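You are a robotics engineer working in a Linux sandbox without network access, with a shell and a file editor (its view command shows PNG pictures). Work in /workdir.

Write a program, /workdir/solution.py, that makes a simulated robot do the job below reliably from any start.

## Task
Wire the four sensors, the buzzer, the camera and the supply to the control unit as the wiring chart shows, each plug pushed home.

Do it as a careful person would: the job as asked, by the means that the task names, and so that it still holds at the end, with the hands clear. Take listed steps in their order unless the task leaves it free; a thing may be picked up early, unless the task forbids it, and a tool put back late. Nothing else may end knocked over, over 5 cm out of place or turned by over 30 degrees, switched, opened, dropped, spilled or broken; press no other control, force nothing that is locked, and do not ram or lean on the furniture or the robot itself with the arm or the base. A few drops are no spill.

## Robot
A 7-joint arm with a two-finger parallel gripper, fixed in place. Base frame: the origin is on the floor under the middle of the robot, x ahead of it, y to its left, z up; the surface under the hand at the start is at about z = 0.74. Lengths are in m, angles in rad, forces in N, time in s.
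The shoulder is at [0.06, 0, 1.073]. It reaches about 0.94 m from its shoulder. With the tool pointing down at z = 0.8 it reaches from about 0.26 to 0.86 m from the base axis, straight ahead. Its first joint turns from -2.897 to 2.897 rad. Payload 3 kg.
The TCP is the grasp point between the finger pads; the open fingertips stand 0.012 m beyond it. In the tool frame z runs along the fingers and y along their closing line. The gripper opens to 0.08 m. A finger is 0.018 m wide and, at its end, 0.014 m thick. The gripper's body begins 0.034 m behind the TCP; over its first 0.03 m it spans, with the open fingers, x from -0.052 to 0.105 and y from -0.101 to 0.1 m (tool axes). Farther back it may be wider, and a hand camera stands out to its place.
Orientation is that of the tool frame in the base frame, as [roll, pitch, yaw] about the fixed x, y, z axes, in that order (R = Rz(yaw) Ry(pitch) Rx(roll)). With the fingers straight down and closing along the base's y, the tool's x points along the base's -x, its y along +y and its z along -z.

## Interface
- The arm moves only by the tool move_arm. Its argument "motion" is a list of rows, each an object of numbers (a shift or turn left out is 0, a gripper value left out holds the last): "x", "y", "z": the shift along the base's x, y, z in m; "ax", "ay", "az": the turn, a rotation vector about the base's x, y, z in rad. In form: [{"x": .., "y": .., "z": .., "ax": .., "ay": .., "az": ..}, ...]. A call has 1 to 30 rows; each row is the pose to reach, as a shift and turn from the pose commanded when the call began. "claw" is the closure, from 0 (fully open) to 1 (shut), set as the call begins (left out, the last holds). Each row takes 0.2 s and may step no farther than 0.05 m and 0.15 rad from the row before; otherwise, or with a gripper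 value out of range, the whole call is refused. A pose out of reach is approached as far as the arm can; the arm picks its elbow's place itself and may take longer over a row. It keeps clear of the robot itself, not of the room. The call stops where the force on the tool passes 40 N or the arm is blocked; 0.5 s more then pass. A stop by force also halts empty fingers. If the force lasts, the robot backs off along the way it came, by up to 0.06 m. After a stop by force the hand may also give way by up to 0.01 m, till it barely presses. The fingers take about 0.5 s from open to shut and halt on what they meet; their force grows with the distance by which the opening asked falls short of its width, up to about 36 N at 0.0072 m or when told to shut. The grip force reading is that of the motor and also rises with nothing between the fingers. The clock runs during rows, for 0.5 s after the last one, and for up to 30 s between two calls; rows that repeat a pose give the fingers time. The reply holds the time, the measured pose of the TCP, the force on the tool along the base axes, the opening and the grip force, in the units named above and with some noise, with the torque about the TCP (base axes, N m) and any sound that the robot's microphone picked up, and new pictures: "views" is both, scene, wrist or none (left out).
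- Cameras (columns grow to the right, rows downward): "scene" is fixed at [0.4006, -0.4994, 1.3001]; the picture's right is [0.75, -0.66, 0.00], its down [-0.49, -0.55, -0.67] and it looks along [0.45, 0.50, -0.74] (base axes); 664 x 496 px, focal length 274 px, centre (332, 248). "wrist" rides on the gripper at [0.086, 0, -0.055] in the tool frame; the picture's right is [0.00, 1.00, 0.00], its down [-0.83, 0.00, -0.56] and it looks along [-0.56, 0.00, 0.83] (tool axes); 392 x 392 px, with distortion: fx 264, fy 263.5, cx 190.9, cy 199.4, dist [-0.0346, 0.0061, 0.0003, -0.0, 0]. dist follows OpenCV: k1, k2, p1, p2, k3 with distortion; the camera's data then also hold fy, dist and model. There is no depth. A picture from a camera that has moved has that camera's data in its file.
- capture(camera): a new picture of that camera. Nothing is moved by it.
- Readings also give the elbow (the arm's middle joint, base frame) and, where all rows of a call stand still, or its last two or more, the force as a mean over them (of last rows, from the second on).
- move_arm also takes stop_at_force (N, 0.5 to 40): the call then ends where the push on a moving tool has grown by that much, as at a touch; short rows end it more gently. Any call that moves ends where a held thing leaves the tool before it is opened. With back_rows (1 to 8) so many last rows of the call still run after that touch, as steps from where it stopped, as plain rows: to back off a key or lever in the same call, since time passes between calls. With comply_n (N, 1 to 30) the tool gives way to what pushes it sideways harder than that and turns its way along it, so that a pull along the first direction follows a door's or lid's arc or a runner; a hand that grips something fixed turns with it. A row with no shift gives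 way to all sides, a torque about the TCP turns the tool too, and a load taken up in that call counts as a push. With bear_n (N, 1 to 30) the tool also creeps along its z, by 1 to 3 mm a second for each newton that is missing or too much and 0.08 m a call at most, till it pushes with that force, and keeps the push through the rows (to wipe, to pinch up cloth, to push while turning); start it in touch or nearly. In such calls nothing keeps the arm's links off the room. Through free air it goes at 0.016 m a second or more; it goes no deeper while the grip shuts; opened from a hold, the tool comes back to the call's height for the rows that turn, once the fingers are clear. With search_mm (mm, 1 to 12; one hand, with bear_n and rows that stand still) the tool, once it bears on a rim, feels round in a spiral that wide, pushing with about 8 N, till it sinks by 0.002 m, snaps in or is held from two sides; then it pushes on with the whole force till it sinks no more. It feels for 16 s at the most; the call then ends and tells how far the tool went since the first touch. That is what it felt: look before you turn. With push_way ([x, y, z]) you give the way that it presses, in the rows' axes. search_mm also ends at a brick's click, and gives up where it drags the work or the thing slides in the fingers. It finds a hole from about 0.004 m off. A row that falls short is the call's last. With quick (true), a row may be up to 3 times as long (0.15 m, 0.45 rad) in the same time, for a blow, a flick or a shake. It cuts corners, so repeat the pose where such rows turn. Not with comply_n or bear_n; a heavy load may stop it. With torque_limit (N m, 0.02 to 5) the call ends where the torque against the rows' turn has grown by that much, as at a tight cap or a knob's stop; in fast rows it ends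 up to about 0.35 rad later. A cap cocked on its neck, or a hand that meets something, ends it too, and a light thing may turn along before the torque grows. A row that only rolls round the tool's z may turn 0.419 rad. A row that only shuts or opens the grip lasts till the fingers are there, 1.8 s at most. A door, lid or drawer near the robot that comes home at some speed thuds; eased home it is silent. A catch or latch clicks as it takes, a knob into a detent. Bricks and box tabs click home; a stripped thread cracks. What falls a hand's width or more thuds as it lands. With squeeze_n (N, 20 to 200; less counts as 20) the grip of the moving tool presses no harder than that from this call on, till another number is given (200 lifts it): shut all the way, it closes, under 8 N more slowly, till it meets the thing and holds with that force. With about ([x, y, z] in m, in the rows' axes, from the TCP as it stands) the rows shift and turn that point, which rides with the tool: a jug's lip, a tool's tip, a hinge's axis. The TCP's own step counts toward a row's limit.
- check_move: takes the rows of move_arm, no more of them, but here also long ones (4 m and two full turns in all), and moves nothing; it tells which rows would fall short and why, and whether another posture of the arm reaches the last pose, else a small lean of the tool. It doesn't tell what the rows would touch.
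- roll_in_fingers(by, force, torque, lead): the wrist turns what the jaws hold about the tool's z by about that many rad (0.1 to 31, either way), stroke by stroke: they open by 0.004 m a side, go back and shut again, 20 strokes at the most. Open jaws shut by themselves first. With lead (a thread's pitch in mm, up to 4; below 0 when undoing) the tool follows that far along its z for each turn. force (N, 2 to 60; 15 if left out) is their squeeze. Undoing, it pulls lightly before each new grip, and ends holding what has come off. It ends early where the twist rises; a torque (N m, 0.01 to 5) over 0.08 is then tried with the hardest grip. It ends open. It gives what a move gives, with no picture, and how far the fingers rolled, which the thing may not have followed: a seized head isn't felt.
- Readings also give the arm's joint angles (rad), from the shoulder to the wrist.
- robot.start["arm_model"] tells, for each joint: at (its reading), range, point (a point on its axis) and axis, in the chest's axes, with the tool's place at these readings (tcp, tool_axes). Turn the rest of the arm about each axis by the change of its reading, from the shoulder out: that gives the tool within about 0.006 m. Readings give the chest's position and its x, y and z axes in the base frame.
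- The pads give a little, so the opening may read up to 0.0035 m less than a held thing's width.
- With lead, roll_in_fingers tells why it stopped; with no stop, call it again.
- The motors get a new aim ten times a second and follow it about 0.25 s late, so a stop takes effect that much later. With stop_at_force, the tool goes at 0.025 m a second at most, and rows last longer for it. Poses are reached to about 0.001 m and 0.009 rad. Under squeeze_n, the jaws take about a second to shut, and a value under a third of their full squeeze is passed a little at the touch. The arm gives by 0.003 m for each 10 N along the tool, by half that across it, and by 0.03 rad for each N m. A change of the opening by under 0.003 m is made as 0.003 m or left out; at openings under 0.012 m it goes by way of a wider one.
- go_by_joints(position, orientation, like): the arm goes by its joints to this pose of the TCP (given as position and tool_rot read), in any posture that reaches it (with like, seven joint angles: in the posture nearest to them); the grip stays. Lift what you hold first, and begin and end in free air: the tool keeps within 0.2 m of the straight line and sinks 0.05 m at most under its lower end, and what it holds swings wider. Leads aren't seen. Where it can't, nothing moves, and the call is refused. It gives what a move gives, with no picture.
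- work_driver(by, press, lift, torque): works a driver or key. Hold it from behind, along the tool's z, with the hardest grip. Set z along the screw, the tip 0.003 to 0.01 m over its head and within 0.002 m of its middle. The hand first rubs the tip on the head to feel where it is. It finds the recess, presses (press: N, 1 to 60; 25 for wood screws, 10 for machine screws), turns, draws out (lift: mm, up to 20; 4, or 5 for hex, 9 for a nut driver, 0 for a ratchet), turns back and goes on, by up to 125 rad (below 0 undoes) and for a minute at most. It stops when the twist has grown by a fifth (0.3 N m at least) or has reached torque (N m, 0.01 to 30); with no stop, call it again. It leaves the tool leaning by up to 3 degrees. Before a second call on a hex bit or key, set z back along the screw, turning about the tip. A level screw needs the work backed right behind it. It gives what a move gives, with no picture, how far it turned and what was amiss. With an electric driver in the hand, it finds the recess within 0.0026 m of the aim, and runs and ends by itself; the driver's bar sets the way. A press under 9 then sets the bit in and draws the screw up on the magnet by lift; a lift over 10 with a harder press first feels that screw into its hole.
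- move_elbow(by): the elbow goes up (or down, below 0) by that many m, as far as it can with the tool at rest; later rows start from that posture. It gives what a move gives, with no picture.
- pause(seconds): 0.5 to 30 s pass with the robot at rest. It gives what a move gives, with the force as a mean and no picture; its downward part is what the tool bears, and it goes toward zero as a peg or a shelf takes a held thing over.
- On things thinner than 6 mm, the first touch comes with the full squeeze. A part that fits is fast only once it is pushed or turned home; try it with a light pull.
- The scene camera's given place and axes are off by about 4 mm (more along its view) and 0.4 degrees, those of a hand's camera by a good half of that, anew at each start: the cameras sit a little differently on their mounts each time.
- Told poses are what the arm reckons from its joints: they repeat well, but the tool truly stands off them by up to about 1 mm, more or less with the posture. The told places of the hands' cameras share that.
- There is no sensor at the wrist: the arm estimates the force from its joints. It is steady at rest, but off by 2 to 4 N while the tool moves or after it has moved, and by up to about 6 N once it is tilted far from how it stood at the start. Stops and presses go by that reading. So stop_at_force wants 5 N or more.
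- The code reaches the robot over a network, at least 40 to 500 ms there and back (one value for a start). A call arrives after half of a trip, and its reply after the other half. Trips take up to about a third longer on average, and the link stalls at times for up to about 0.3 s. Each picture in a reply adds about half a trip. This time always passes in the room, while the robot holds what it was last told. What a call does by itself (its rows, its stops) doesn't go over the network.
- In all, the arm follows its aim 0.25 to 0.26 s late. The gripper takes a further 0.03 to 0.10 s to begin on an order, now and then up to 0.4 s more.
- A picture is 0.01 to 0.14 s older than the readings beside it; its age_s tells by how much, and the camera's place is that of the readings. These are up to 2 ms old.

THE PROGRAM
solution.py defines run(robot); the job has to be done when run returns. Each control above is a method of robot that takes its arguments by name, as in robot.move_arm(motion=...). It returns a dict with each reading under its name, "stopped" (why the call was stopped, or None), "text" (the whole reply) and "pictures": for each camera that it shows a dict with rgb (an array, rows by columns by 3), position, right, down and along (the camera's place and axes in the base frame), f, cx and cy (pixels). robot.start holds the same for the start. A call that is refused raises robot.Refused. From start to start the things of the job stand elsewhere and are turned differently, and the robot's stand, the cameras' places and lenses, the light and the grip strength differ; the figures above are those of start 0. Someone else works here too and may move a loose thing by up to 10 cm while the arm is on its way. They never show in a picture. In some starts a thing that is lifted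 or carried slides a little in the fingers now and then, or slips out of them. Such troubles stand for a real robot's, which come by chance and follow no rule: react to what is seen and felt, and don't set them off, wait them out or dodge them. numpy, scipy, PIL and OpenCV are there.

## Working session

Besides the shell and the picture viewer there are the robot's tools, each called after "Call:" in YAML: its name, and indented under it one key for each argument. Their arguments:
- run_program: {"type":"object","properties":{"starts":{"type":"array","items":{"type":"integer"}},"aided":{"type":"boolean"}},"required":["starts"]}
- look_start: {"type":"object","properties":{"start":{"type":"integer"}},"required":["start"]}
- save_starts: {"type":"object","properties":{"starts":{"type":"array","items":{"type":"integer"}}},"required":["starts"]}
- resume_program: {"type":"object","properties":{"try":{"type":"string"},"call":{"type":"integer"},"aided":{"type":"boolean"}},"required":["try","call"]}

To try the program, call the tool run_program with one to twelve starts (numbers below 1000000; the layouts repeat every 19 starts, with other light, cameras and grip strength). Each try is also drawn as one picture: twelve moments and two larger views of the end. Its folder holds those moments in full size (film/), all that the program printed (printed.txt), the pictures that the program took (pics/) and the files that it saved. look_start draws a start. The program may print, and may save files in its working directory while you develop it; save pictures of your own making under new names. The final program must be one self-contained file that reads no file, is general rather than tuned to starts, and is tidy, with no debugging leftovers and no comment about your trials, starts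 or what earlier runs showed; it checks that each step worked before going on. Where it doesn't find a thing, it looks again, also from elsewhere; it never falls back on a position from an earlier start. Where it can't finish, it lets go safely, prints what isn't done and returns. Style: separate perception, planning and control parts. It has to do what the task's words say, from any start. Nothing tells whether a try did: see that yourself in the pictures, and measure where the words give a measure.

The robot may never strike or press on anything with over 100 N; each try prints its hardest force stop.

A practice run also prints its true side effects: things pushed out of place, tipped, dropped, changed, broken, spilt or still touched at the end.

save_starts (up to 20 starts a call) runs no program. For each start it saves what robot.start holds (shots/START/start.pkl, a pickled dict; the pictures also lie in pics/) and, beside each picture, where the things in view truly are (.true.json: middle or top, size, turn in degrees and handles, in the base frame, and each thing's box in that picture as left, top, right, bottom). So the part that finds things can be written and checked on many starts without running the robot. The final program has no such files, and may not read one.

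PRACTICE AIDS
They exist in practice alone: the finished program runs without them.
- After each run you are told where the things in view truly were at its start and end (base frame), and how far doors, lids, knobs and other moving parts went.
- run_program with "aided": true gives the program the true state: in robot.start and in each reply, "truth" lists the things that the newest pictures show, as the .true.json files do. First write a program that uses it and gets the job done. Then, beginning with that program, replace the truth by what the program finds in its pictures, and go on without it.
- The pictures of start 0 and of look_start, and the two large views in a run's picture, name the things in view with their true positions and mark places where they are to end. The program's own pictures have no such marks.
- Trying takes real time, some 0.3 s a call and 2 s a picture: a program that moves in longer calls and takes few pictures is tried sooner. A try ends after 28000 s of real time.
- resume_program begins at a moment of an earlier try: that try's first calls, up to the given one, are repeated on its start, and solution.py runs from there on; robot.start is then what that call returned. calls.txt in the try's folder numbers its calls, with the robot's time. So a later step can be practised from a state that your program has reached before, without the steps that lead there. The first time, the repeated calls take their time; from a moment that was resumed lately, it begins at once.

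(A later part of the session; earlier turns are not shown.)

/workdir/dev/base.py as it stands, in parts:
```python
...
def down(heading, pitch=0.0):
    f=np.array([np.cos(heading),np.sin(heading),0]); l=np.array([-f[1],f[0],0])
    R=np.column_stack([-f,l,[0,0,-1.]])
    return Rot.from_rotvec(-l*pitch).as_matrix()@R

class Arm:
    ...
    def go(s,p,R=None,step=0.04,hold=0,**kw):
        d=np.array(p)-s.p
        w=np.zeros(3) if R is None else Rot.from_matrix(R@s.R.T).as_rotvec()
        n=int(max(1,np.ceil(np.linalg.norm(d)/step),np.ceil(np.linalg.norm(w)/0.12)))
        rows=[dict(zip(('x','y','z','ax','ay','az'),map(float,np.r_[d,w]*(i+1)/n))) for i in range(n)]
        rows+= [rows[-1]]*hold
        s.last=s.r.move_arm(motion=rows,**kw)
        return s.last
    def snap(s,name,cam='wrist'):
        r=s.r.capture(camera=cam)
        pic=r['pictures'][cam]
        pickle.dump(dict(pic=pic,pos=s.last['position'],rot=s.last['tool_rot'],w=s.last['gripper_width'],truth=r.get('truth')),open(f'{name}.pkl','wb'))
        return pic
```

View /workdir/tmp/a.png

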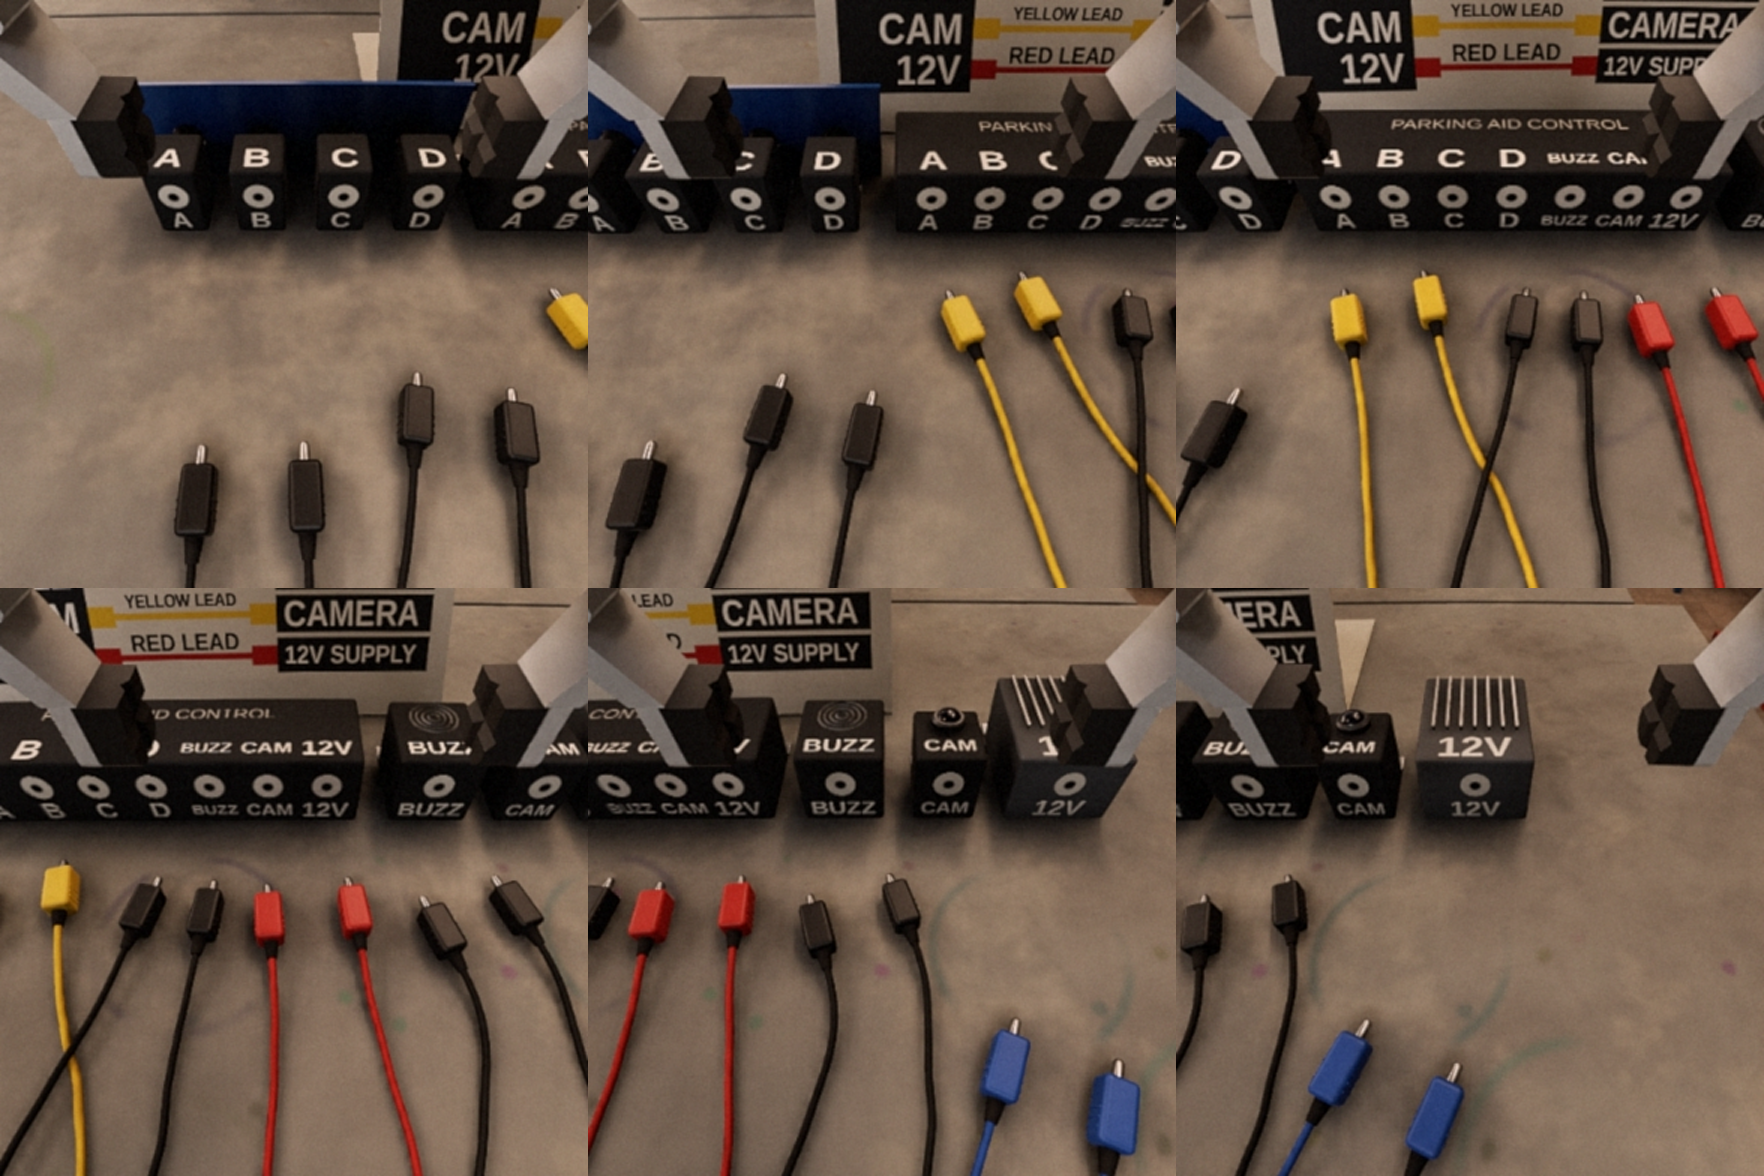

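View /workdir/tmp/b.png

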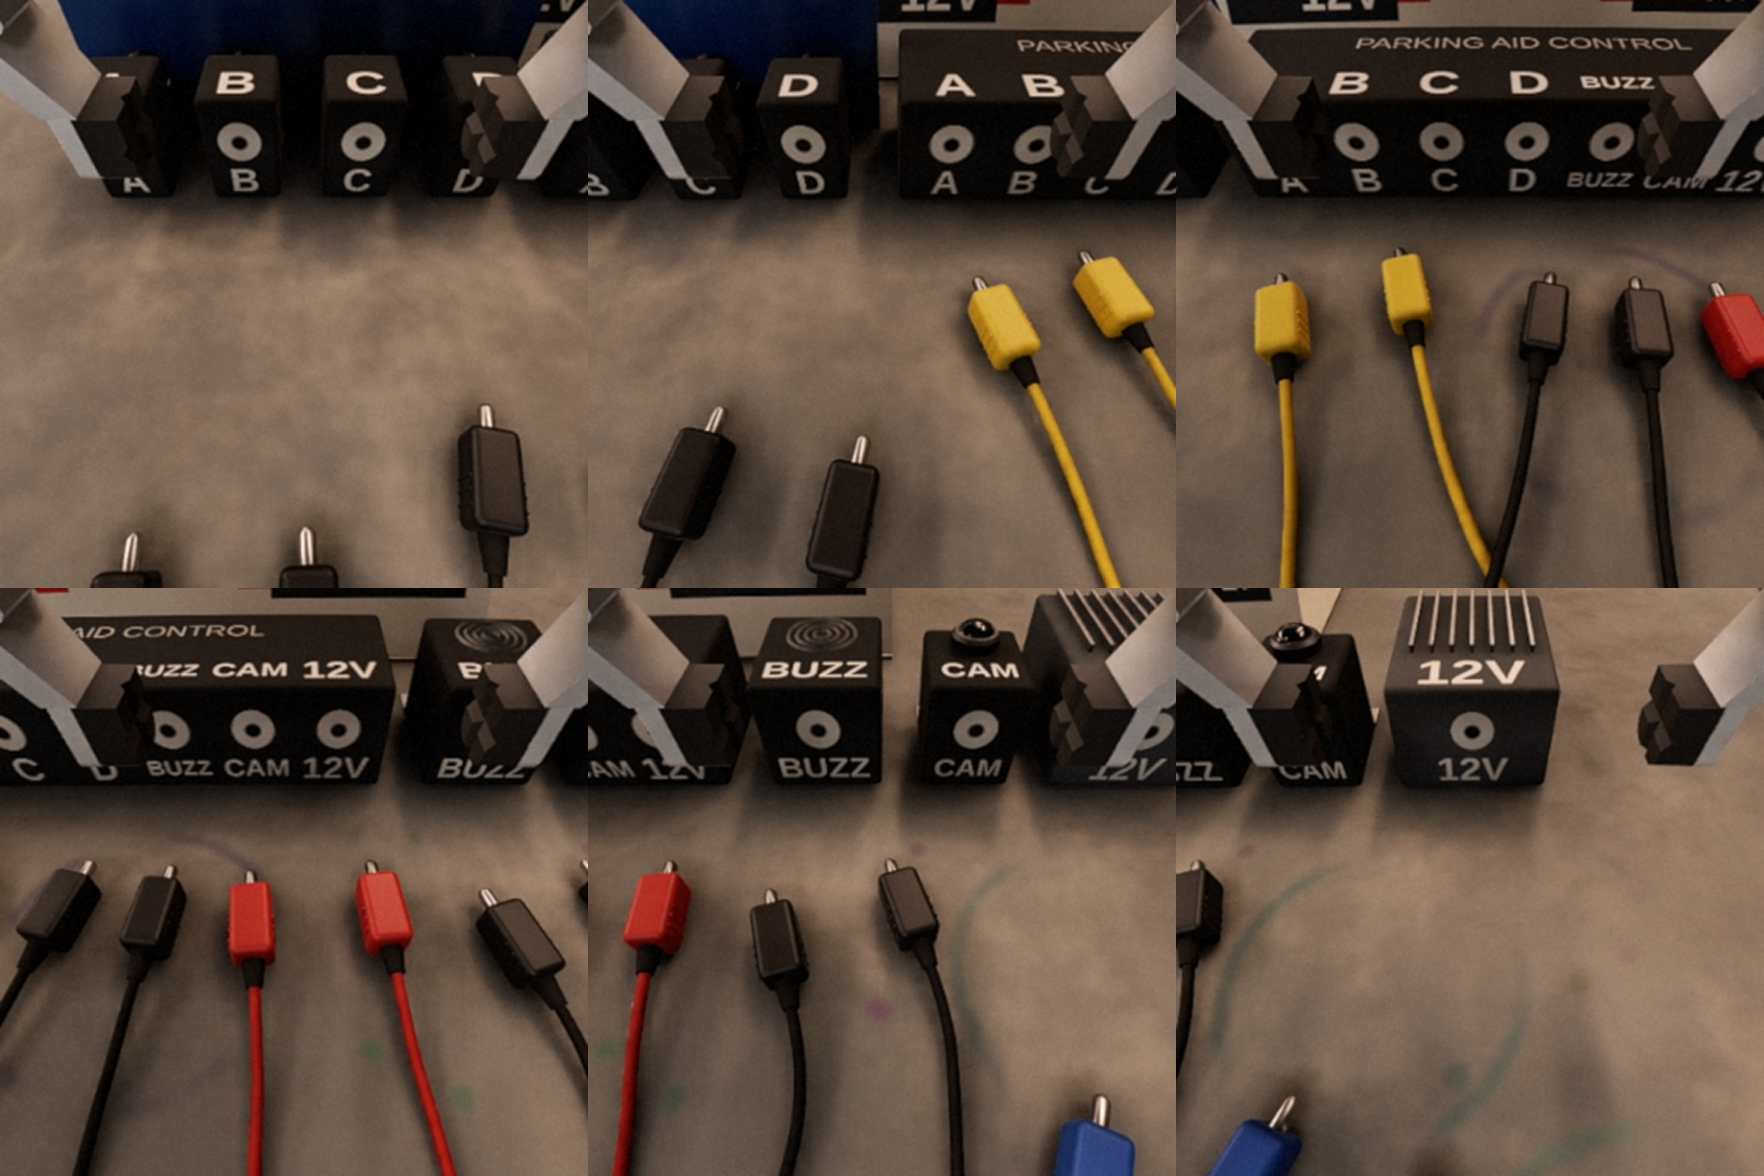

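```bash
cd /workdir; cat > dev/cam.py <<'EOF'
import numpy as np, cv2
class View:
    def __init__(s,pic):
        s.rgb=np.asarray(pic['rgb']); s.c=np.array(pic['position'],float)
        s.M=np.array([pic['right'],pic['down'],pic['along']],float)
        s.fx=pic['f']; s.fy=pic.get('fy',pic['f']); s.cx=pic['cx']; s.cy=pic['cy']
        d=pic.get('dist'); s.d=np.zeros(5) if d is None else np.array(d,float)
        s.K=np.array([[s.fx,0,s.cx],[0,s.fy,s.cy],[0,0,1.]])
    def project(s,P):
        q=(np.asarray(P)-s.c)@s.M.T
        z=np.maximum(q[...,2],1e-4); x=q[...,0]/z;y=q[...,1]/z
        r2=np.minimum(x*x+y*y,3); k1,k2,p1,p2,k3=s.d
        g=1+r2*(k1+r2*(k2+r2*k3))
        return np.stack([s.fx*(x*g+2*p1*x*y+p2*(r2+2*x*x))+s.cx,s.fy*(y*g+p1*(r2+2*y*y)+2*p2*x*y)+s.cy],-1)
    def ray(s,uv):
        n=cv2.undistortPoints(np.array(uv,float).reshape(-1,1,2),s.K,s.d).reshape(-1,2)
        r=np.c_[n,np.ones(len(n))]@s.M
        return r/np.linalg.norm(r,axis=1,keepdims=True)
    def sample(s,P,img=None):
        uv=s.project(P).astype(np.float32)
        return cv2.remap(s.rgb if img is None else img,uv[...,0],uv[...,1],cv2.INTER_CUBIC)
EOF
cat > tmp/t1.py <<'EOF'
import sys; sys.path.insert(0,'dev')
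from cam import *; import pickle
V=[View(pickle.load(open(f'runs/002_start0/v{i}.pkl','rb'))['pic']) for i in range(12)]
obs=[]
for k,v in enumerate(V):
    g=cv2.cvtColor(v.rgb,cv2.COLOR_RGB2GRAY)
    m=(g>55).astype(np.uint8)
    cs,h=cv2.findContours(m,cv2.RETR_CCOMP,cv2.CHAIN_APPROX_NONE)
    for c,hh in zip(cs,h[0]):
        if hh[3]<0 and hh[2]>=0 and 150<cv2.contourArea(c)<1000:
            e=cv2.fitEllipse(c)
            if abs(cv2.contourArea(c)/(np.pi*e[1][0]*e[1][1]/4)-1)<0.03:
                M=cv2.moments(c); uv=(M['m10']/M['m00'],M['m01']/M['m00'])
                r=v.ray([uv])[0]; t=(0.775-v.c[2])/r[2]; P=v.c+t*r
                obs.append((k,uv,r,P,e[1]))
obs.sort(key=lambda o:-o[3][1])
groups=[]
for o in obs:
    if groups and abs(groups[-1][-1][3][1]-o[3][1])<0.014: groups[-1].append(o)
    else: groups.append([o])
for g in groups:
    A=np.zeros((3,3));b=np.zeros(3)
    for k,uv,r,P,e in g:
        Q=np.eye(3)-np.outer(r,r);A+=Q;b+=Q@V[k].c
    if len(g)>1:
        X=np.linalg.solve(A,b)
        print(X.round(4),[(o[0],(V[o[0]].project(X)-o[1]).round(1).tolist()) for o in g], [round(max(o[4])*((X-V[o[0]].c)@V[o[0]].M[2])/264,4) for o in g][-1])
EOF
python3 tmp/t1.py
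```

```text
[0.7062 0.2288 0.7757] [(1, [0.0, 0.0]), (6, [-0.1, -0.0]), (0, [0.1, -0.0])] 0.0192
[0.7061 0.1737 0.7758] [(1, [0.0, 0.1]), (6, [-0.1, -0.0]), (0, [0.1, -0.1])] 0.0192
[0.7058 0.1188 0.7759] [(2, [-0.1, 0.3]), (7, [0.0, 0.2]), (1, [0.1, -0.2]), (0, [-0.0, -0.3])] 0.0199
[0.7057 0.0528 0.7761] [(2, [-0.0, 0.2]), (1, [0.1, -0.1]), (7, [0.0, 0.2]), (0, [-0.0, -0.2])] 0.0213
[0.706  0.0148 0.7758] [(3, [0.2, 0.1]), (2, [-0.2, 0.2]), (8, [-0.0, -0.1]), (1, [0.1, -0.2])] 0.0194
[ 0.706  -0.0232  0.7758] [(2, [-0.3, 0.2]), (3, [0.3, 0.1]), (8, [-0.1, -0.1]), (1, [0.2, -0.2])] 0.0202
[ 0.706  -0.0612  0.7759] [(3, [0.1, 0.1]), (2, [-0.1, 0.2]), (8, [0.1, -0.1]), (1, [0.1, -0.2])] 0.0217
[ 0.7061 -0.099   0.7757] [(4, [0.0, 0.3]), (3, [0.1, 0.0]), (2, [-0.1, 0.2]), (8, [0.1, -0.3]), (1, [0.1, -0.3])] 0.0215
[ 0.7063 -0.1371  0.7754] [(4, [0.0, 0.3]), (9, [-0.1, -0.2]), (3, [0.1, -0.2]), (2, [-0.0, 0.1])] 0.0202
[ 0.7062 -0.1751  0.7757] [(4, [0.0, 0.3]), (9, [-0.0, -0.1]), (3, [0.0, -0.3]), (2, [-0.0, -0.0])] 0.0213
[ 0.7061 -0.2481  0.7759] [(5, [0.1, 0.1]), (10, [-0.3, -0.5]), (4, [0.1, 0.4]), (3, [0.0, -0.2])] 0.02
[ 0.7064 -0.318   0.7758] [(5, [0.1, 0.1]), (4, [0.0, 0.3]), (10, [-0.2, -0.5]), (3, [0.1, -0.1])] 0.0218
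[ 0.7059 -0.3971  0.7761] [(11, [-0.3, 0.1]), (5, [0.2, -0.0]), (4, [0.0, 0.0])] 0.0207
```

```bash
cd /workdir; cat dev/base.py > solution.py; cat >> solution.py <<'EOF'
def show(tag,r):
    print(tag,{k:v for k,v in r.items() if k not in('text','pictures','truth','joint angles','elbow','chest position','chest axes',"joints allow a turn about the tool's z of")})
def run(robot):
    a=Arm(robot)
    h=np.radians(-11); f=np.array([np.cos(h),np.sin(h),0])
    c=np.array([0.567,0.095,0.748])
    g=c-0.010*f; g[2]=0.7545
    show('above',a.go(g+[0,0,0.10],down(h),hold=1,claw=0.55)); a.snap('a0')
    show('above',a.go(g+[0,0,0.05],down(h),hold=1)); a.snap('a1')
    show('down',a.go(g,down(h),step=0.015,hold=1)); a.snap('a2')
    show('grip',a.go(g,down(h),hold=2,claw=1)); a.snap('a3')
    show('lift',a.go(g+[0,0,0.04],down(h),hold=1)); a.snap('a4')
    s=np.array([0.706,0.1188,0.775])
    pre=s+[-0.035-0.03,0,0.0065]
    show('pre',a.go(pre,down(0),hold=1)); a.snap('a5')
    pre=s+[-0.035-0.005,0,0.0065]
    show('pre2',a.go(pre,down(0),hold=2,step=0.01)); a.snap('a6')
    for i in range(14):
        r=a.r.move_arm(motion=[dict(x=0.002)]*3); a.last=r
        show(f'push{i}',r)
        if r['stopped'] or r['wrist_force'][0]<-30: break
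    a.snap('a7');a.snap('s7','scene')
    r=a.r.move_arm(motion=[dict(x=0)]*3,claw=0.7); a.last=r; show('open',r); a.snap('a8')
    show('up',a.go(a.p+[0,0,0.05],hold=1)); a.snap('a9')
    show('up',a.go([0.55,0.1,0.95],hold=1,claw=0)); a.snap('a10')
EOF
```

```text
(no output)
```

Call:
run_program:
  starts: [0]

```text
start 0: the program ran to its end; ended at 33 s after 36 calls; force stops 0; side effects: none; picture: runs/003_start0/film.png
truly, at the start (base frame, m): black lead middle [0.422, 0.221, 0.743]; black plug middle [0.538, 0.25, 0.748], turned -88.0 degrees; black plug middle [0.54, 0.2, 0.748], turned -88.0 degrees; black lead middle [0.457, 0.141, 0.743]; black plug middle [0.576, 0.144, 0.748], turned -101.0 degrees; black plug middle [0.567, 0.095, 0.748], turned -101.0 degrees; black lead middle [0.516, -0.063, 0.745]; black plug middle [0.632, -0.064, 0.748], turned -102.0 degrees; black plug middle [0.629, -0.101, 0.748], turned -95.0 degrees; black lead middle [0.512, -0.265, 0.743]; black plug middle [0.619, -0.238, 0.748], turned -73.0 degrees; black plug middle [0.634, -0.285, 0.748], turned -73.0 degrees; blue lead middle [0.429, -0.31, 0.743]; blue plug middle [0.546, -0.333, 0.748], turned -113.0 degrees; blue plug middle [0.526, -0.379, 0.748], turned -113.0 degrees; yellow lead middle [0.527, -0.019, 0.743]
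truly, at the end (base frame, m): black lead middle [0.422, 0.221, 0.743]; black plug middle [0.538, 0.25, 0.748], turned -88.0 degrees; black plug middle [0.54, 0.2, 0.748], turned -88.0 degrees; black lead middle [0.559, 0.104, 0.75]; black plug middle [0.626, 0.18, 0.748], turned -69.0 degrees; black plug middle [0.695, 0.12, 0.774], turned -90.0 degrees; black lead middle [0.516, -0.063, 0.745]; black plug middle [0.632, -0.064, 0.748], turned -102.0 degrees; black plug middle [0.629, -0.101, 0.748], turned -95.0 degrees; black lead middle [0.512, -0.265, 0.743]; black plug middle [0.619, -0.238, 0.748], turned -73.0 degrees; black plug middle [0.634, -0.285, 0.748], turned -73.0 degrees; blue lead middle [0.429, -0.31, 0.743]; blue plug middle [0.546, -0.333, 0.748], turned -113.0 degrees; blue plug middle [0.526, -0.379, 0.748], turned -113.0 degrees; yellow lead middle [0.527, -0.019, 0.743]
0.1201, 0.7804], 'tool_rot': [-3.137, -0.002, -3.138], 'wrist_force': [-8.3, 0.4, 2.0], 'mean force': [-7.97, 0.35, 2.03], 'wrist_torque': [-0.05, -0.12, -0.08], 'gripper_width': 0.0153, 'grip_force': 36.5}
push8 {'stopped': None, 't': 21.6, 'position': [0.68, 0.1199, 0.7802], 'tool_rot': [-3.137, -0.002, -3.138], 'wrist_force': [-11.8, -0.7, 3.2], 'mean force': [-11.98, -0.5, 3.14], 'wrist_torque': [0.02, 0.01, -0.04], 'gripper_width': 0.0153, 'grip_force': 35.9}
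push9 {'stopped': None, 't': 22.8, 'position': [0.6809, 0.1198, 0.7803], 'tool_rot': [-3.137, -0.003, -3.136], 'wrist_force': [-16.3, 0.4, 3.9], 'mean force': [-16.34, 0.49, 3.67], 'wrist_torque': [-0.13, 0.03, -0.03], 'gripper_width': 0.0153, 'grip_force': 36.3}
push10 {'stopped': None, 't': 24.0, 'position': [0.6832, 0.12, 0.7803], 'tool_rot': [-3.137, -0.003, -3.136], 'wrist_force': [-15.5, 0.1, 3.2], 'mean force': [-15.55, -0.1, 3.24], 'wrist_torque': [0.1, 0.03, 0.05], 'gripper_width': 0.0153, 'grip_force': 36.2}
push11 {'stopped': None, 't': 25.2, 'position': [0.6851, 0.12, 0.7803], 'tool_rot': [-3.137, -0.002, -3.138], 'wrist_force': [-17.3, 0.3, 4.0], 'mean force': [-17.28, 0.33, 4.15], 'wrist_torque': [-0.09, -0.17, -0.01], 'gripper_width': 0.0153, 'grip_force': 36.2, 'heard': 'snap'}
push12 {'stopped': None, 't': 26.4, 'position': [0.6851, 0.12, 0.7803], 'tool_rot': [-3.137, -0.002, -3.138], 'wrist_force': [-22.8, 0.0, 5.4], 'mean force': [-23.57, -0.2, 6.01], 'wrist_torque': [-0.09, -0.19, 0.0], 'gripper_width': 0.0153, 'grip_force': 36.5}
push13 {'stopped': None, 't': 27.5, 'position': [0.6852, 0.12, 0.7802], 'tool_rot': [-3.137, -0.003, -3.138], 'wrist_force': [-27.8, -0.5, 7.3], 'mean force': [-27.89, -0.66, 7.35], 'wrist_torque': [-0.1, -0.31, -0.04], 'gripper_width': 0.0153, 'grip_force': 36.0}
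open {'stopped': None, 't': 30.1, 'position': [0.6852, 0.12, 0.7802], 'tool_rot': [-3.137, -0.003, -3.138], 'wrist_force': [-1.6, -0.9, 1.5], 'mean force': [-1.91, -0.73, 1.4], 'wrist_torque': [-0.07, -0.13, -0.01], 'gripper_width': 0.0242, 'grip_force': 0.0}
up {'stopped': None, 't': 31.4, 'position': [0.6944, 0.1189, 0.8322], 'tool_rot': [3.141, 0.002, 3.136], 'wrist_force': [-1.0, -1.7, -0.3], 'wrist_torque': [0.1, -0.02, -0.2], 'gripper_width': 0.0242, 'grip_force': 0.1}
up {'stopped': None, 't': 33.3, 'position': [0.549, 0.0998, 0.9492], 'tool_rot': [-3.135, 0.004, 3.136], 'wrist_force': [0.0, -1.5, 0.3], 'wrist_torque': [0.28, 0.05, -0.19], 'gripper_width': 0.0798, 'grip_force': 0.0}
```

```bash
cd /workdir; cat runs/003_start0/printed.txt | sed "s/'//g" | cut -c1-260; cat > dev/sheet.py <<'EOF'
import sys,pickle,cv2,numpy as np
def sheet(ims,cols,out):
    h,w=ims[0].shape[:2]
    ims=[cv2.resize(i,(w,h)) for i in ims]
    while len(ims)%cols: ims.append(ims[0]*0)
    cv2.imwrite(out,np.vstack([np.hstack(ims[k:k+cols]) for k in range(0,len(ims),cols)]))
if __name__=='__main__':
    d=sys.argv[1];cols=int(sys.argv[2]);sc=float(sys.argv[3]);ims=[]
    for n in sys.argv[4:]:
        im=pickle.load(open(f'{d}/{n}.pkl','rb'))['pic']['rgb']
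        im=im[::-1,::-1,::-1] if im.shape[1]==392 else im[...,::-1]
        im=cv2.resize(im,None,fx=sc,fy=sc,interpolation=cv2.INTER_CUBIC); cv2.putText(im,n,(5,20),0,0.7,(0,255,0),2); ims.append(im)
    sheet(ims,cols,'tmp/a.png')
EOF
python3 dev/sheet.py runs/003_start0 4 1.2 a0 a1 a2 a3 a4 a5 a6 a7 a8 a9 a10 s7
```

```text
above {stopped: None, t: 1.8, position: [0.5574, 0.0969, 0.8544], tool_rot: [-3.138, 0.0, 2.948], wrist_force: [-1.3, 0.8, -0.2], wrist_torque: [-0.1, 0.01, -0.01], gripper_width: 0.0364, grip_force: 0.0}
above {stopped: None, t: 3.1, position: [0.5569, 0.0971, 0.8045], tool_rot: [3.138, 0.002, 2.948], wrist_force: [-1.9, -1.9, 1.6], wrist_torque: [0.17, -0.18, 0.06], gripper_width: 0.0364, grip_force: 0.1}
down {stopped: None, t: 4.8, position: [0.5575, 0.0964, 0.7546], tool_rot: [3.138, 0.0, 2.956], wrist_force: [0.2, 1.2, 1.7], wrist_torque: [-0.07, 0.01, 0.07], gripper_width: 0.0364, grip_force: 0.1}
grip {stopped: None, t: 6.1, position: [0.5568, 0.0971, 0.7545], tool_rot: [-3.136, -0.004, 2.946], wrist_force: [0.5, -0.3, 0.6], mean force: [0.27, -0.03, 0.76], wrist_torque: [-0.07, -0.05, 0.03], gripper_width: 0.0153, grip_force: 35.9}
lift {stopped: None, t: 7.4, position: [0.5573, 0.0968, 0.7943], tool_rot: [3.138, 0.0, 2.948], wrist_force: [-2.2, 0.8, 0.4], wrist_torque: [-0.04, -0.07, -0.02], gripper_width: 0.0153, grip_force: 36.1}
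pre {stopped: None, t: 9.1, position: [0.6409, 0.1187, 0.7816], tool_rot: [3.14, 0.0, -3.138], wrist_force: [0.2, -1.2, -0.7], wrist_torque: [0.09, 0.0, -0.07], gripper_width: 0.0153, grip_force: 35.8}
pre2 {stopped: None, t: 10.8, position: [0.6664, 0.1189, 0.7808], tool_rot: [-3.136, 0.003, -3.14], wrist_force: [-2.1, 0.3, 0.2], mean force: [-1.66, -0.16, 0.39], wrist_torque: [-0.05, -0.17, -0.04], gripper_width: 0.0153, grip_force: 35.8}
push0 {stopped: None, t: 12.1, position: [0.6681, 0.1193, 0.7814], tool_rot: [-3.136, 0.005, -3.14], wrist_force: [-1.6, 0.5, -0.1], mean force: [-1.61, 0.35, 0.1], wrist_torque: [-0.02, -0.09, -0.1], gripper_width: 0.0153, grip_force: 36.0}
push1 {stopped: None, t: 13.3, position: [0.6702, 0.1191, 0.7815], tool_rot: [-3.136, 0.005, -3.14], wrist_force: [-0.6, 0.7, -0.1], mean force: [-0.62, 0.85, -0.05], wrist_torque: [-0.19, -0.08, -0.01], gripper_width: 0.0153, grip_force: 36.2}
push2 {stopped: None, t: 14.5, position: [0.6716, 0.1192, 0.7816], tool_rot: [-3.136, 0.005, -3.14], wrist_force: [-0.8, 0.3, 0.5], mean force: [-0.67, 0.3, 0.34], wrist_torque: [-0.13, 0.06, 0.03], gripper_width: 0.0153, grip_force: 36.1}
push3 {stopped: None, t: 15.7, position: [0.6739, 0.1196, 0.7817], tool_rot: [-3.136, 0.003, -3.14], wrist_force: [0.2, -0.5, 0.9], mean force: [0.24, -0.38, 0.95], wrist_torque: [-0.06, 0.12, -0.08], gripper_width: 0.0153, grip_force: 36.0}
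push4 {stopped: None, t: 16.9, position: [0.6762, 0.1187, 0.7814], tool_rot: [-3.136, 0.003, -3.138], wrist_force: [-0.8, -0.2, 0.3], mean force: [-0.82, -0.38, 0.4], wrist_torque: [-0.09, 0.17, 0.01], gripper_width: 0.0153, grip_force: 36.0}
push5 {stopped: None, t: 18.1, position: [0.6769, 0.119, 0.7811], tool_rot: [-3.136, 0.002, -3.14], wrist_force: [-3.6, -0.8, 0.6], mean force: [-3.55, -0.6, 0.54], wrist_torque: [-0.04, 0.1, -0.09], gripper_width: 0.0153, grip_force: 35.6}
push6 {stopped: None, t: 19.2, position: [0.678, 0.1196, 0.7804], tool_rot: [-3.137, 0.0, -3.14], wrist_force: [-6.5, -0.3, 1.2], mean force: [-6.37, -0.08, 0.98], wrist_torque: [-0.07, -0.05, -0.17], gripper_width: 0.0153, grip_force: 35.7}
push7 {stopped: None, t: 20.4, position: [0.679, 0.1201, 0.7804], tool_rot: [-3.137, -0.002, -3.138], wrist_force: [-8.3, 0.4, 2.0], mean force: [-7.97, 0.35, 2.03], wrist_torque: [-0.05, -0.12, -0.08], gripper_width: 0.0153, grip_force: 36.5}
push8 {stopped: None, t: 21.6, position: [0.68, 0.1199, 0.7802], tool_rot: [-3.137, -0.002, -3.138], wrist_force: [-11.8, -0.7, 3.2], mean force: [-11.98, -0.5, 3.14], wrist_torque: [0.02, 0.01, -0.04], gripper_width: 0.0153, grip_force: 35.9}
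push9 {stopped: None, t: 22.8, position: [0.6809, 0.1198, 0.7803], tool_rot: [-3.137, -0.003, -3.136], wrist_force: [-16.3, 0.4, 3.9], mean force: [-16.34, 0.49, 3.67], wrist_torque: [-0.13, 0.03, -0.03], gripper_width: 0.0153, grip_force: 36.3}
push10 {stopped: None, t: 24.0, position: [0.6832, 0.12, 0.7803], tool_rot: [-3.137, -0.003, -3.136], wrist_force: [-15.5, 0.1, 3.2], mean force: [-15.55, -0.1, 3.24], wrist_torque: [0.1, 0.03, 0.05], gripper_width: 0.0153, grip_force: 36.2}
push11 {stopped: None, t: 25.2, position: [0.6851, 0.12, 0.7803], tool_rot: [-3.137, -0.002, -3.138], wrist_force: [-17.3, 0.3, 4.0], mean force: [-17.28, 0.33, 4.15], wrist_torque: [-0.09, -0.17, -0.01], gripper_width: 0.0153, grip_force: 36.2, heard: snap}
push12 {stopped: None, t: 26.4, position: [0.6851, 0.12, 0.7803], tool_rot: [-3.137, -0.002, -3.138], wrist_force: [-22.8, 0.0, 5.4], mean force: [-23.57, -0.2, 6.01], wrist_torque: [-0.09, -0.19, 0.0], gripper_width: 0.0153, grip_force: 36.5}
push13 {stopped: None, t: 27.5, position: [0.6852, 0.12, 0.7802], tool_rot: [-3.137, -0.003, -3.138], wrist_force: [-27.8, -0.5, 7.3], mean force: [-27.89, -0.66, 7.35], wrist_torque: [-0.1, -0.31, -0.04], gripper_width: 0.0153, grip_force: 36.0}
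open {stopped: None, t: 30.1, position: [0.6852, 0.12, 0.7802], tool_rot: [-3.137, -0.003, -3.138], wrist_force: [-1.6, -0.9, 1.5], mean force: [-1.91, -0.73, 1.4], wrist_torque: [-0.07, -0.13, -0.01], gripper_width: 0.0242, grip_force: 0.0}
up {stopped: None, t: 31.4, position: [0.6944, 0.1189, 0.8322], tool_rot: [3.141, 0.002, 3.136], wrist_force: [-1.0, -1.7, -0.3], wrist_torque: [0.1, -0.02, -0.2], gripper_width: 0.0242, grip_force: 0.1}
up {stopped: None, t: 33.3, position: [0.549, 0.0998, 0.9492], tool_rot: [-3.135, 0.004, 3.136], wrist_force: [0.0, -1.5, 0.3], wrist_torque: [0.28, 0.05, -0.19], gripper_width: 0.0798, grip_force: 0.0}
```

View /workdir/tmp/a.png

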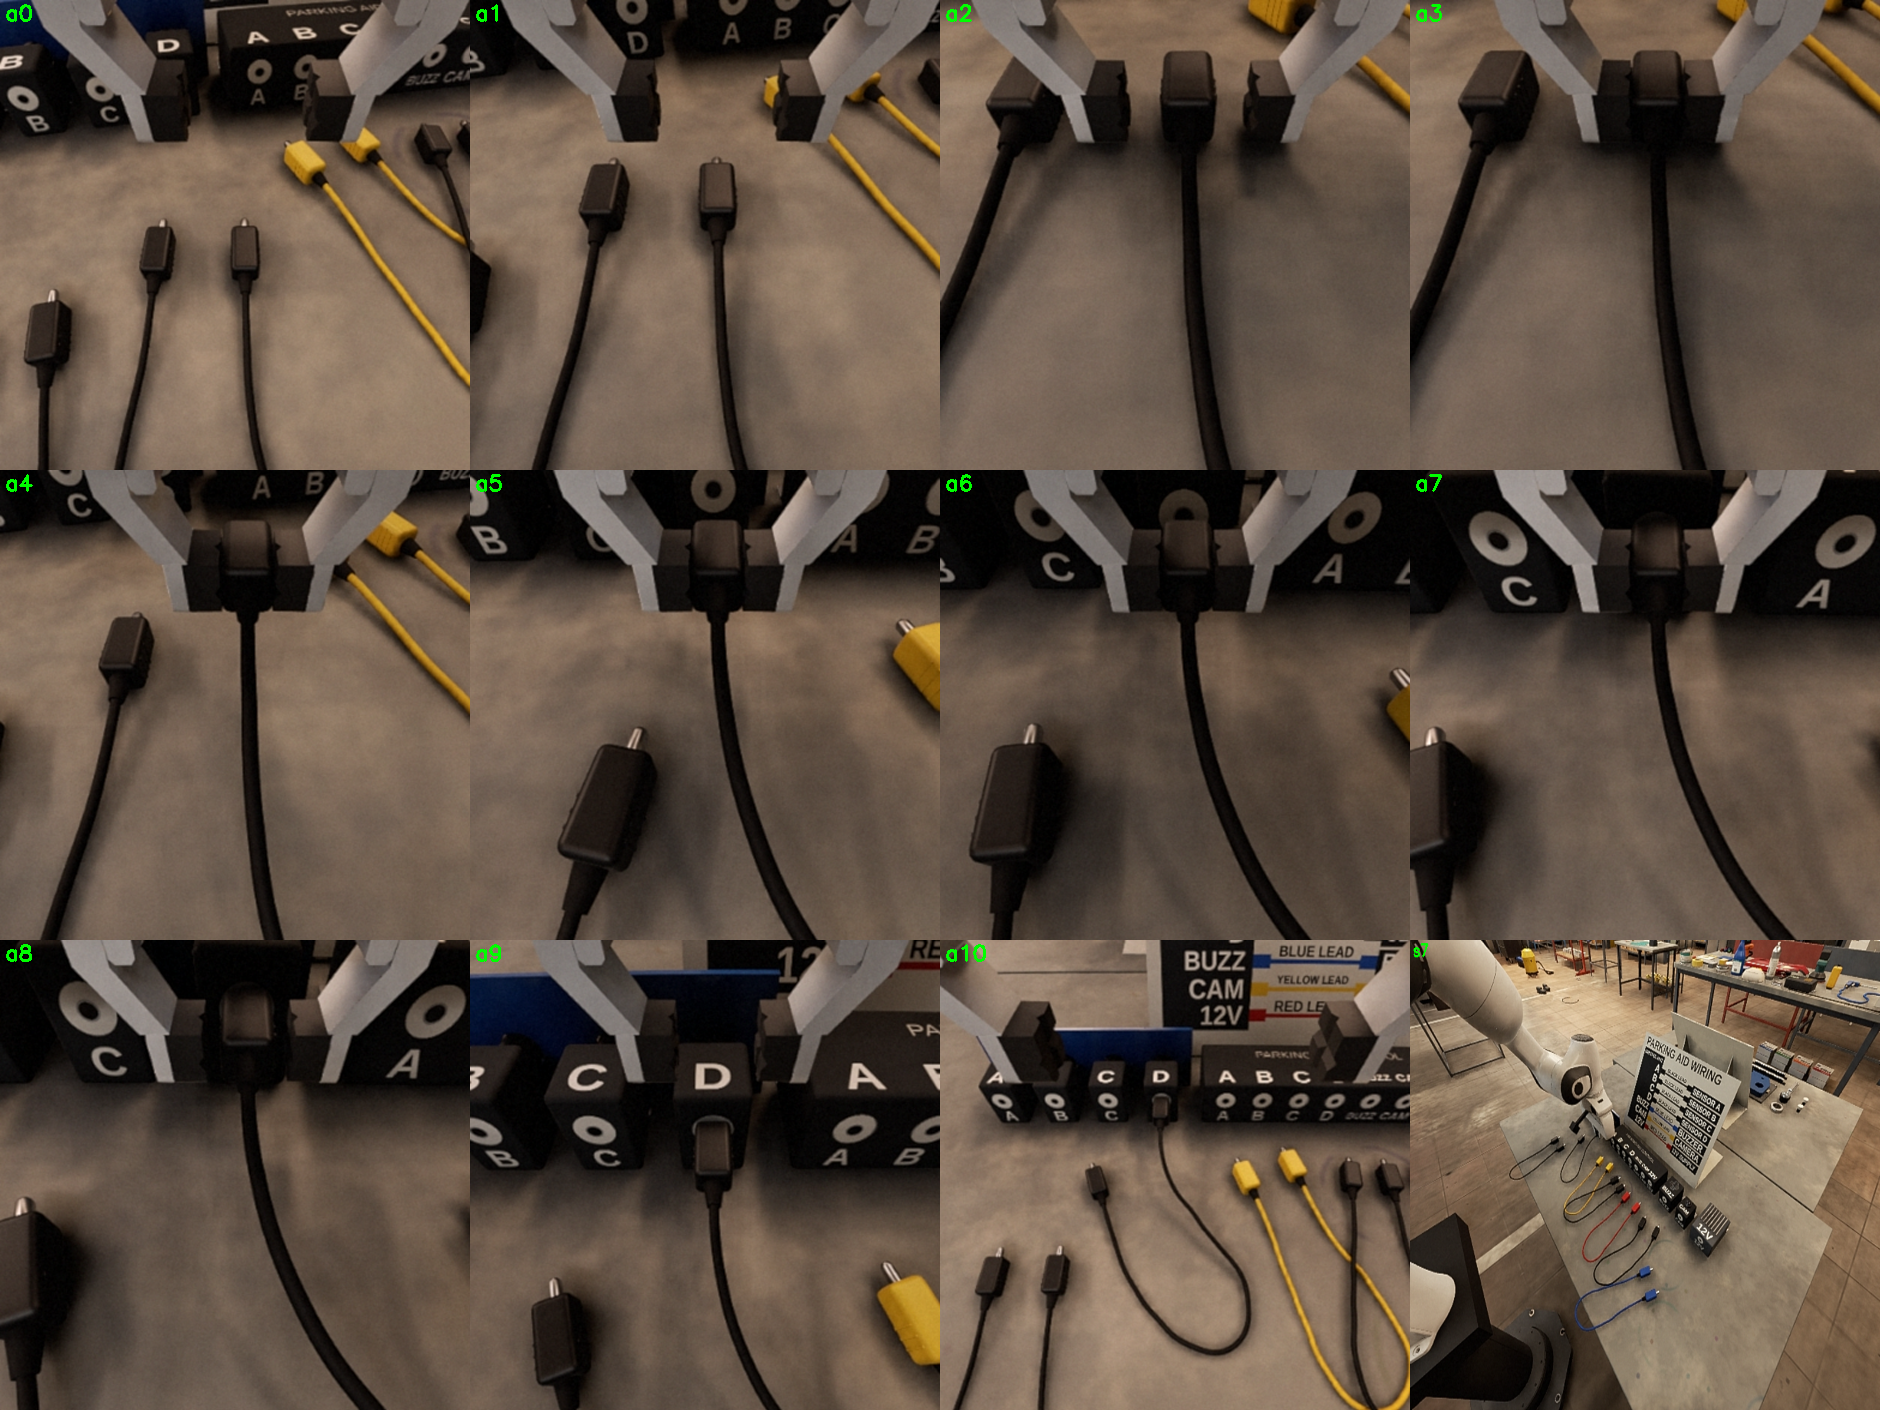

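Call:
save_starts:
  starts: [19,20,21,22,23,24,25,26,27,28,29,30,31,32,33,34,35,36,37]

```text
shots/19: start.pkl, pics/000_scene.true.json, pics/000_wrist.true.json
shots/20: start.pkl, pics/000_scene.true.json, pics/000_wrist.true.json
shots/21: start.pkl, pics/000_scene.true.json, pics/000_wrist.true.json
shots/22: start.pkl, pics/000_scene.true.json, pics/000_wrist.true.json
shots/23: start.pkl, pics/000_scene.true.json, pics/000_wrist.true.json
shots/24: start.pkl, pics/000_scene.true.json, pics/000_wrist.true.json
shots/25: start.pkl, pics/000_scene.true.json, pics/000_wrist.true.json
shots/26: start.pkl, pics/000_scene.true.json, pics/000_wrist.true.json
shots/27: start.pkl, pics/000_scene.true.json, pics/000_wrist.true.json
shots/28: start.pkl, pics/000_scene.true.json, pics/000_wrist.true.json
shots/29: start.pkl, pics/000_scene.true.json, pics/000_wrist.true.json
shots/30: start.pkl, pics/000_scene.true.json, pics/000_wrist.true.json
shots/31: start.pkl, pics/000_scene.true.json, pics/000_wrist.true.json
shots/32: start.pkl, pics/000_scene.true.json, pics/000_wrist.true.json
shots/33: start.pkl, pics/000_scene.true.json, pics/000_wrist.true.json
shots/34: start.pkl, pics/000_scene.true.json, pics/000_wrist.true.json
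shots/35: start.pkl, pics/000_scene.true.json, pics/000_wrist.true.json
shots/36: start.pkl, pics/000_scene.true.json, pics/000_wrist.true.json
shots/37: start.pkl, pics/000_scene.true.json, pics/000_wrist.true.json
```

```bash
cd /workdir; cat > tmp/t2.py <<'EOF'
import sys; sys.path.insert(0,'dev')
from cam import *; import pickle,time
from scipy import ndimage as ndi
OFF=np.array([0.345,0.290,0.235,0.180,0.114,0.076,0.038,0,-0.038,-0.076,-0.114,-0.187,-0.257,-0.336])
ang=np.arange(12)*np.pi/6
circ=np.c_[np.cos(ang),np.sin(ang)]
PAT=np.vstack([circ[::3]*0.0008,circ*0.0064,circ*0.013]); SIGN=np.r_[-np.ones(4),np.ones(12),-np.ones(12)]
def ring_score(v,gray,P,h):
    l=np.array([-np.sin(h),np.cos(h),0])
    S=[]
    for a,b in PAT:
        uv=v.project(P+a*l+[0,0,b]).astype(np.float32)
        S.append(cv2.remap(gray,uv[...,0],uv[...,1],cv2.INTER_LINEAR))
    S=np.array(S)
    ring=S[4:16].mean(0); hole=S[:4].mean(0); out=S[16:].mean(0)
    spread=S[4:16].std(0)+S[16:].std(0)
    return (ring-out-spread+np.minimum(ring-hole,ring-out)*0.7-0.5*np.abs(ring-out)*(ring<hole))/(ring+out+10)
def find(v):
    gray=cv2.cvtColor(v.rgb,cv2.COLOR_RGB2GRAY).astype(np.float32)
    uu,vv=np.meshgrid(np.arange(392.),np.arange(392.))
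    r=v.ray(np.c_[uu.ravel(),vv.ravel()]).reshape(392,392,3)
    t=(0.774-v.c[2])/np.minimum(r[...,2],-0.2); P=v.c+t[...,None]*r
    base=np.arctan2(v.M[2][1],v.M[2][0])
    best=None;out=[]
    hs=base+np.radians(np.arange(-60,61,20))
    Ss=np.array([ring_score(v,gray,P,h) for h in hs])
    S=Ss.max(0)
    pk=(S==ndi.maximum_filter(S,7))&(S>0.15)&(t<0.8)
    return P[pk],S[pk],np.argwhere(pk)
def fit(C,w):
    best=(0,)
    C=C[:,:2]
    res=[]
    for i in range(len(C)):
        for j in range(len(C)):
            d=C[i]-C[j]; L=np.linalg.norm(d)
            if not 0.03<L<0.3: continue
            l=d/L; f=np.array([l[1],-l[0]])
            if f@C[i]<0.3: continue
            a=(C-C[i])@l; b=(C-C[i])@f
            for k in range(14):
                e=np.hypot((a[:,None]+OFF[k]-OFF[None]),b[:,None]*0.7)
                sc=(w[:,None]*np.exp(-(e/0.006)**2)).max(0).sum()
                res.append((sc,np.degrees(np.arctan2(f[1],f[0])),C[i]-OFF[k]*l))
    res.sort(key=lambda r:-r[0])
    sec=next((r for r in res if np.linalg.norm(r[2]-res[0][2])>0.025),(0,))
    return res[0],sec[0]
ims=[]
for i in range(38):
    s=pickle.load(open(f'shots/{i}/start.pkl','rb')); v=View(s['pictures']['wrist'])
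    t0=time.time(); C,w,px=find(v); (sc,h,o),sec=fit(C,w)
    print(i,len(C),round(sc,2),round(sec,2),round(h,1),o.round(3),round(time.time()-t0,2))
    im=v.rgb[...,::-1].copy()
    for p in px: cv2.circle(im,(int(p[1]),int(p[0])),2,(0,0,255),-1)
    l=np.array([-np.sin(np.radians(h)),np.cos(np.radians(h)),0])
    for q in v.project(np.r_[o,0.774]+OFF[:,None]*l): cv2.circle(im,(int(q[0]),int(q[1])),7,(0,255,0),1)
    ims.append(im[::-1,::-1].copy())
from sheet import sheet
sheet(ims[:10],5,'tmp/a.png')
EOF
python3 tmp/t2.py
```

```text
0 32 12.26 7.7 0.1 [ 0.707 -0.062] 1.7
1 15 4.87 3.91 44.6 [0.54  0.527] 1.35
2 15 3.75 3.03 44.8 [0.439 0.565] 1.39
3 35 8.45 5.97 45.2 [0.508 0.421] 1.54
4 11 6.42 5.62 44.7 [0.542 0.456] 1.45
5 27 11.99 6.61 44.9 [0.508 0.494] 1.92
6 29 7.55 5.08 -0.3 [ 0.658 -0.059] 1.47
7 19 8.74 5.63 0.4 [ 0.809 -0.063] 1.44
8 14 7.69 6.75 44.8 [0.505 0.565] 1.44
9 16 8.82 5.35 44.6 [0.576 0.421] 1.41
10 12 4.39 3.87 44.7 [0.473 0.532] 1.53
11 35 10.28 8.18 44.9 [0.433 0.564] 1.69
12 25 4.51 3.78 45.1 [0.469 0.526] 1.65
13 37 12.21 8.94 45.3 [0.582 0.418] 1.61
14 13 5.95 4.82 45.4 [0.472 0.53 ] 1.42
15 23 9.83 5.29 44.9 [0.478 0.53 ] 1.49
16 17 10.21 8.05 44.5 [0.615 0.459] 1.39
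17 24 8.37 7.07 44.9 [0.506 0.563] 1.61
18 20 8.62 5.98 -0.2 [ 0.658 -0.008] 1.66
19 11 4.81 3.61 -0.2 [ 0.713 -0.06 ] 1.44
20 22 11.21 6.33 45.0 [0.54  0.526] 1.48
21 10 6.2 4.68 44.4 [0.442 0.563] 1.4
22 44 10.15 6.1 45.0 [0.509 0.423] 1.61
23 20 12.3 7.99 45.0 [0.541 0.46 ] 1.34
24 12 4.72 3.69 44.9 [0.505 0.49 ] 1.5
25 16 5.44 4.48 -0.4 [ 0.666 -0.064] 1.62
26 5 5.01 4.2 0.6 [ 0.806 -0.062] 1.44
27 18 11.08 7.55 44.9 [0.507 0.563] 1.38
28 29 11.36 6.47 45.4 [0.579 0.422] 1.41
29 38 6.87 5.53 45.1 [0.477 0.529] 1.54
30 16 5.44 4.54 45.5 [0.437 0.56 ] 1.28
31 29 6.76 5.37 44.9 [0.475 0.53 ] 1.49
32 18 8.36 7.74 44.8 [0.582 0.424] 1.6
33 22 12.19 7.9 45.1 [0.472 0.532] 1.45
34 5 2.06 1.66 45.8 [0.469 0.526] 1.32
35 16 6.2 4.83 45.5 [0.613 0.458] 1.36
36 27 8.53 7.7 44.9 [0.507 0.567] 1.49
37 23 6.44 4.94 -0.3 [ 0.66  -0.013] 1.34
```

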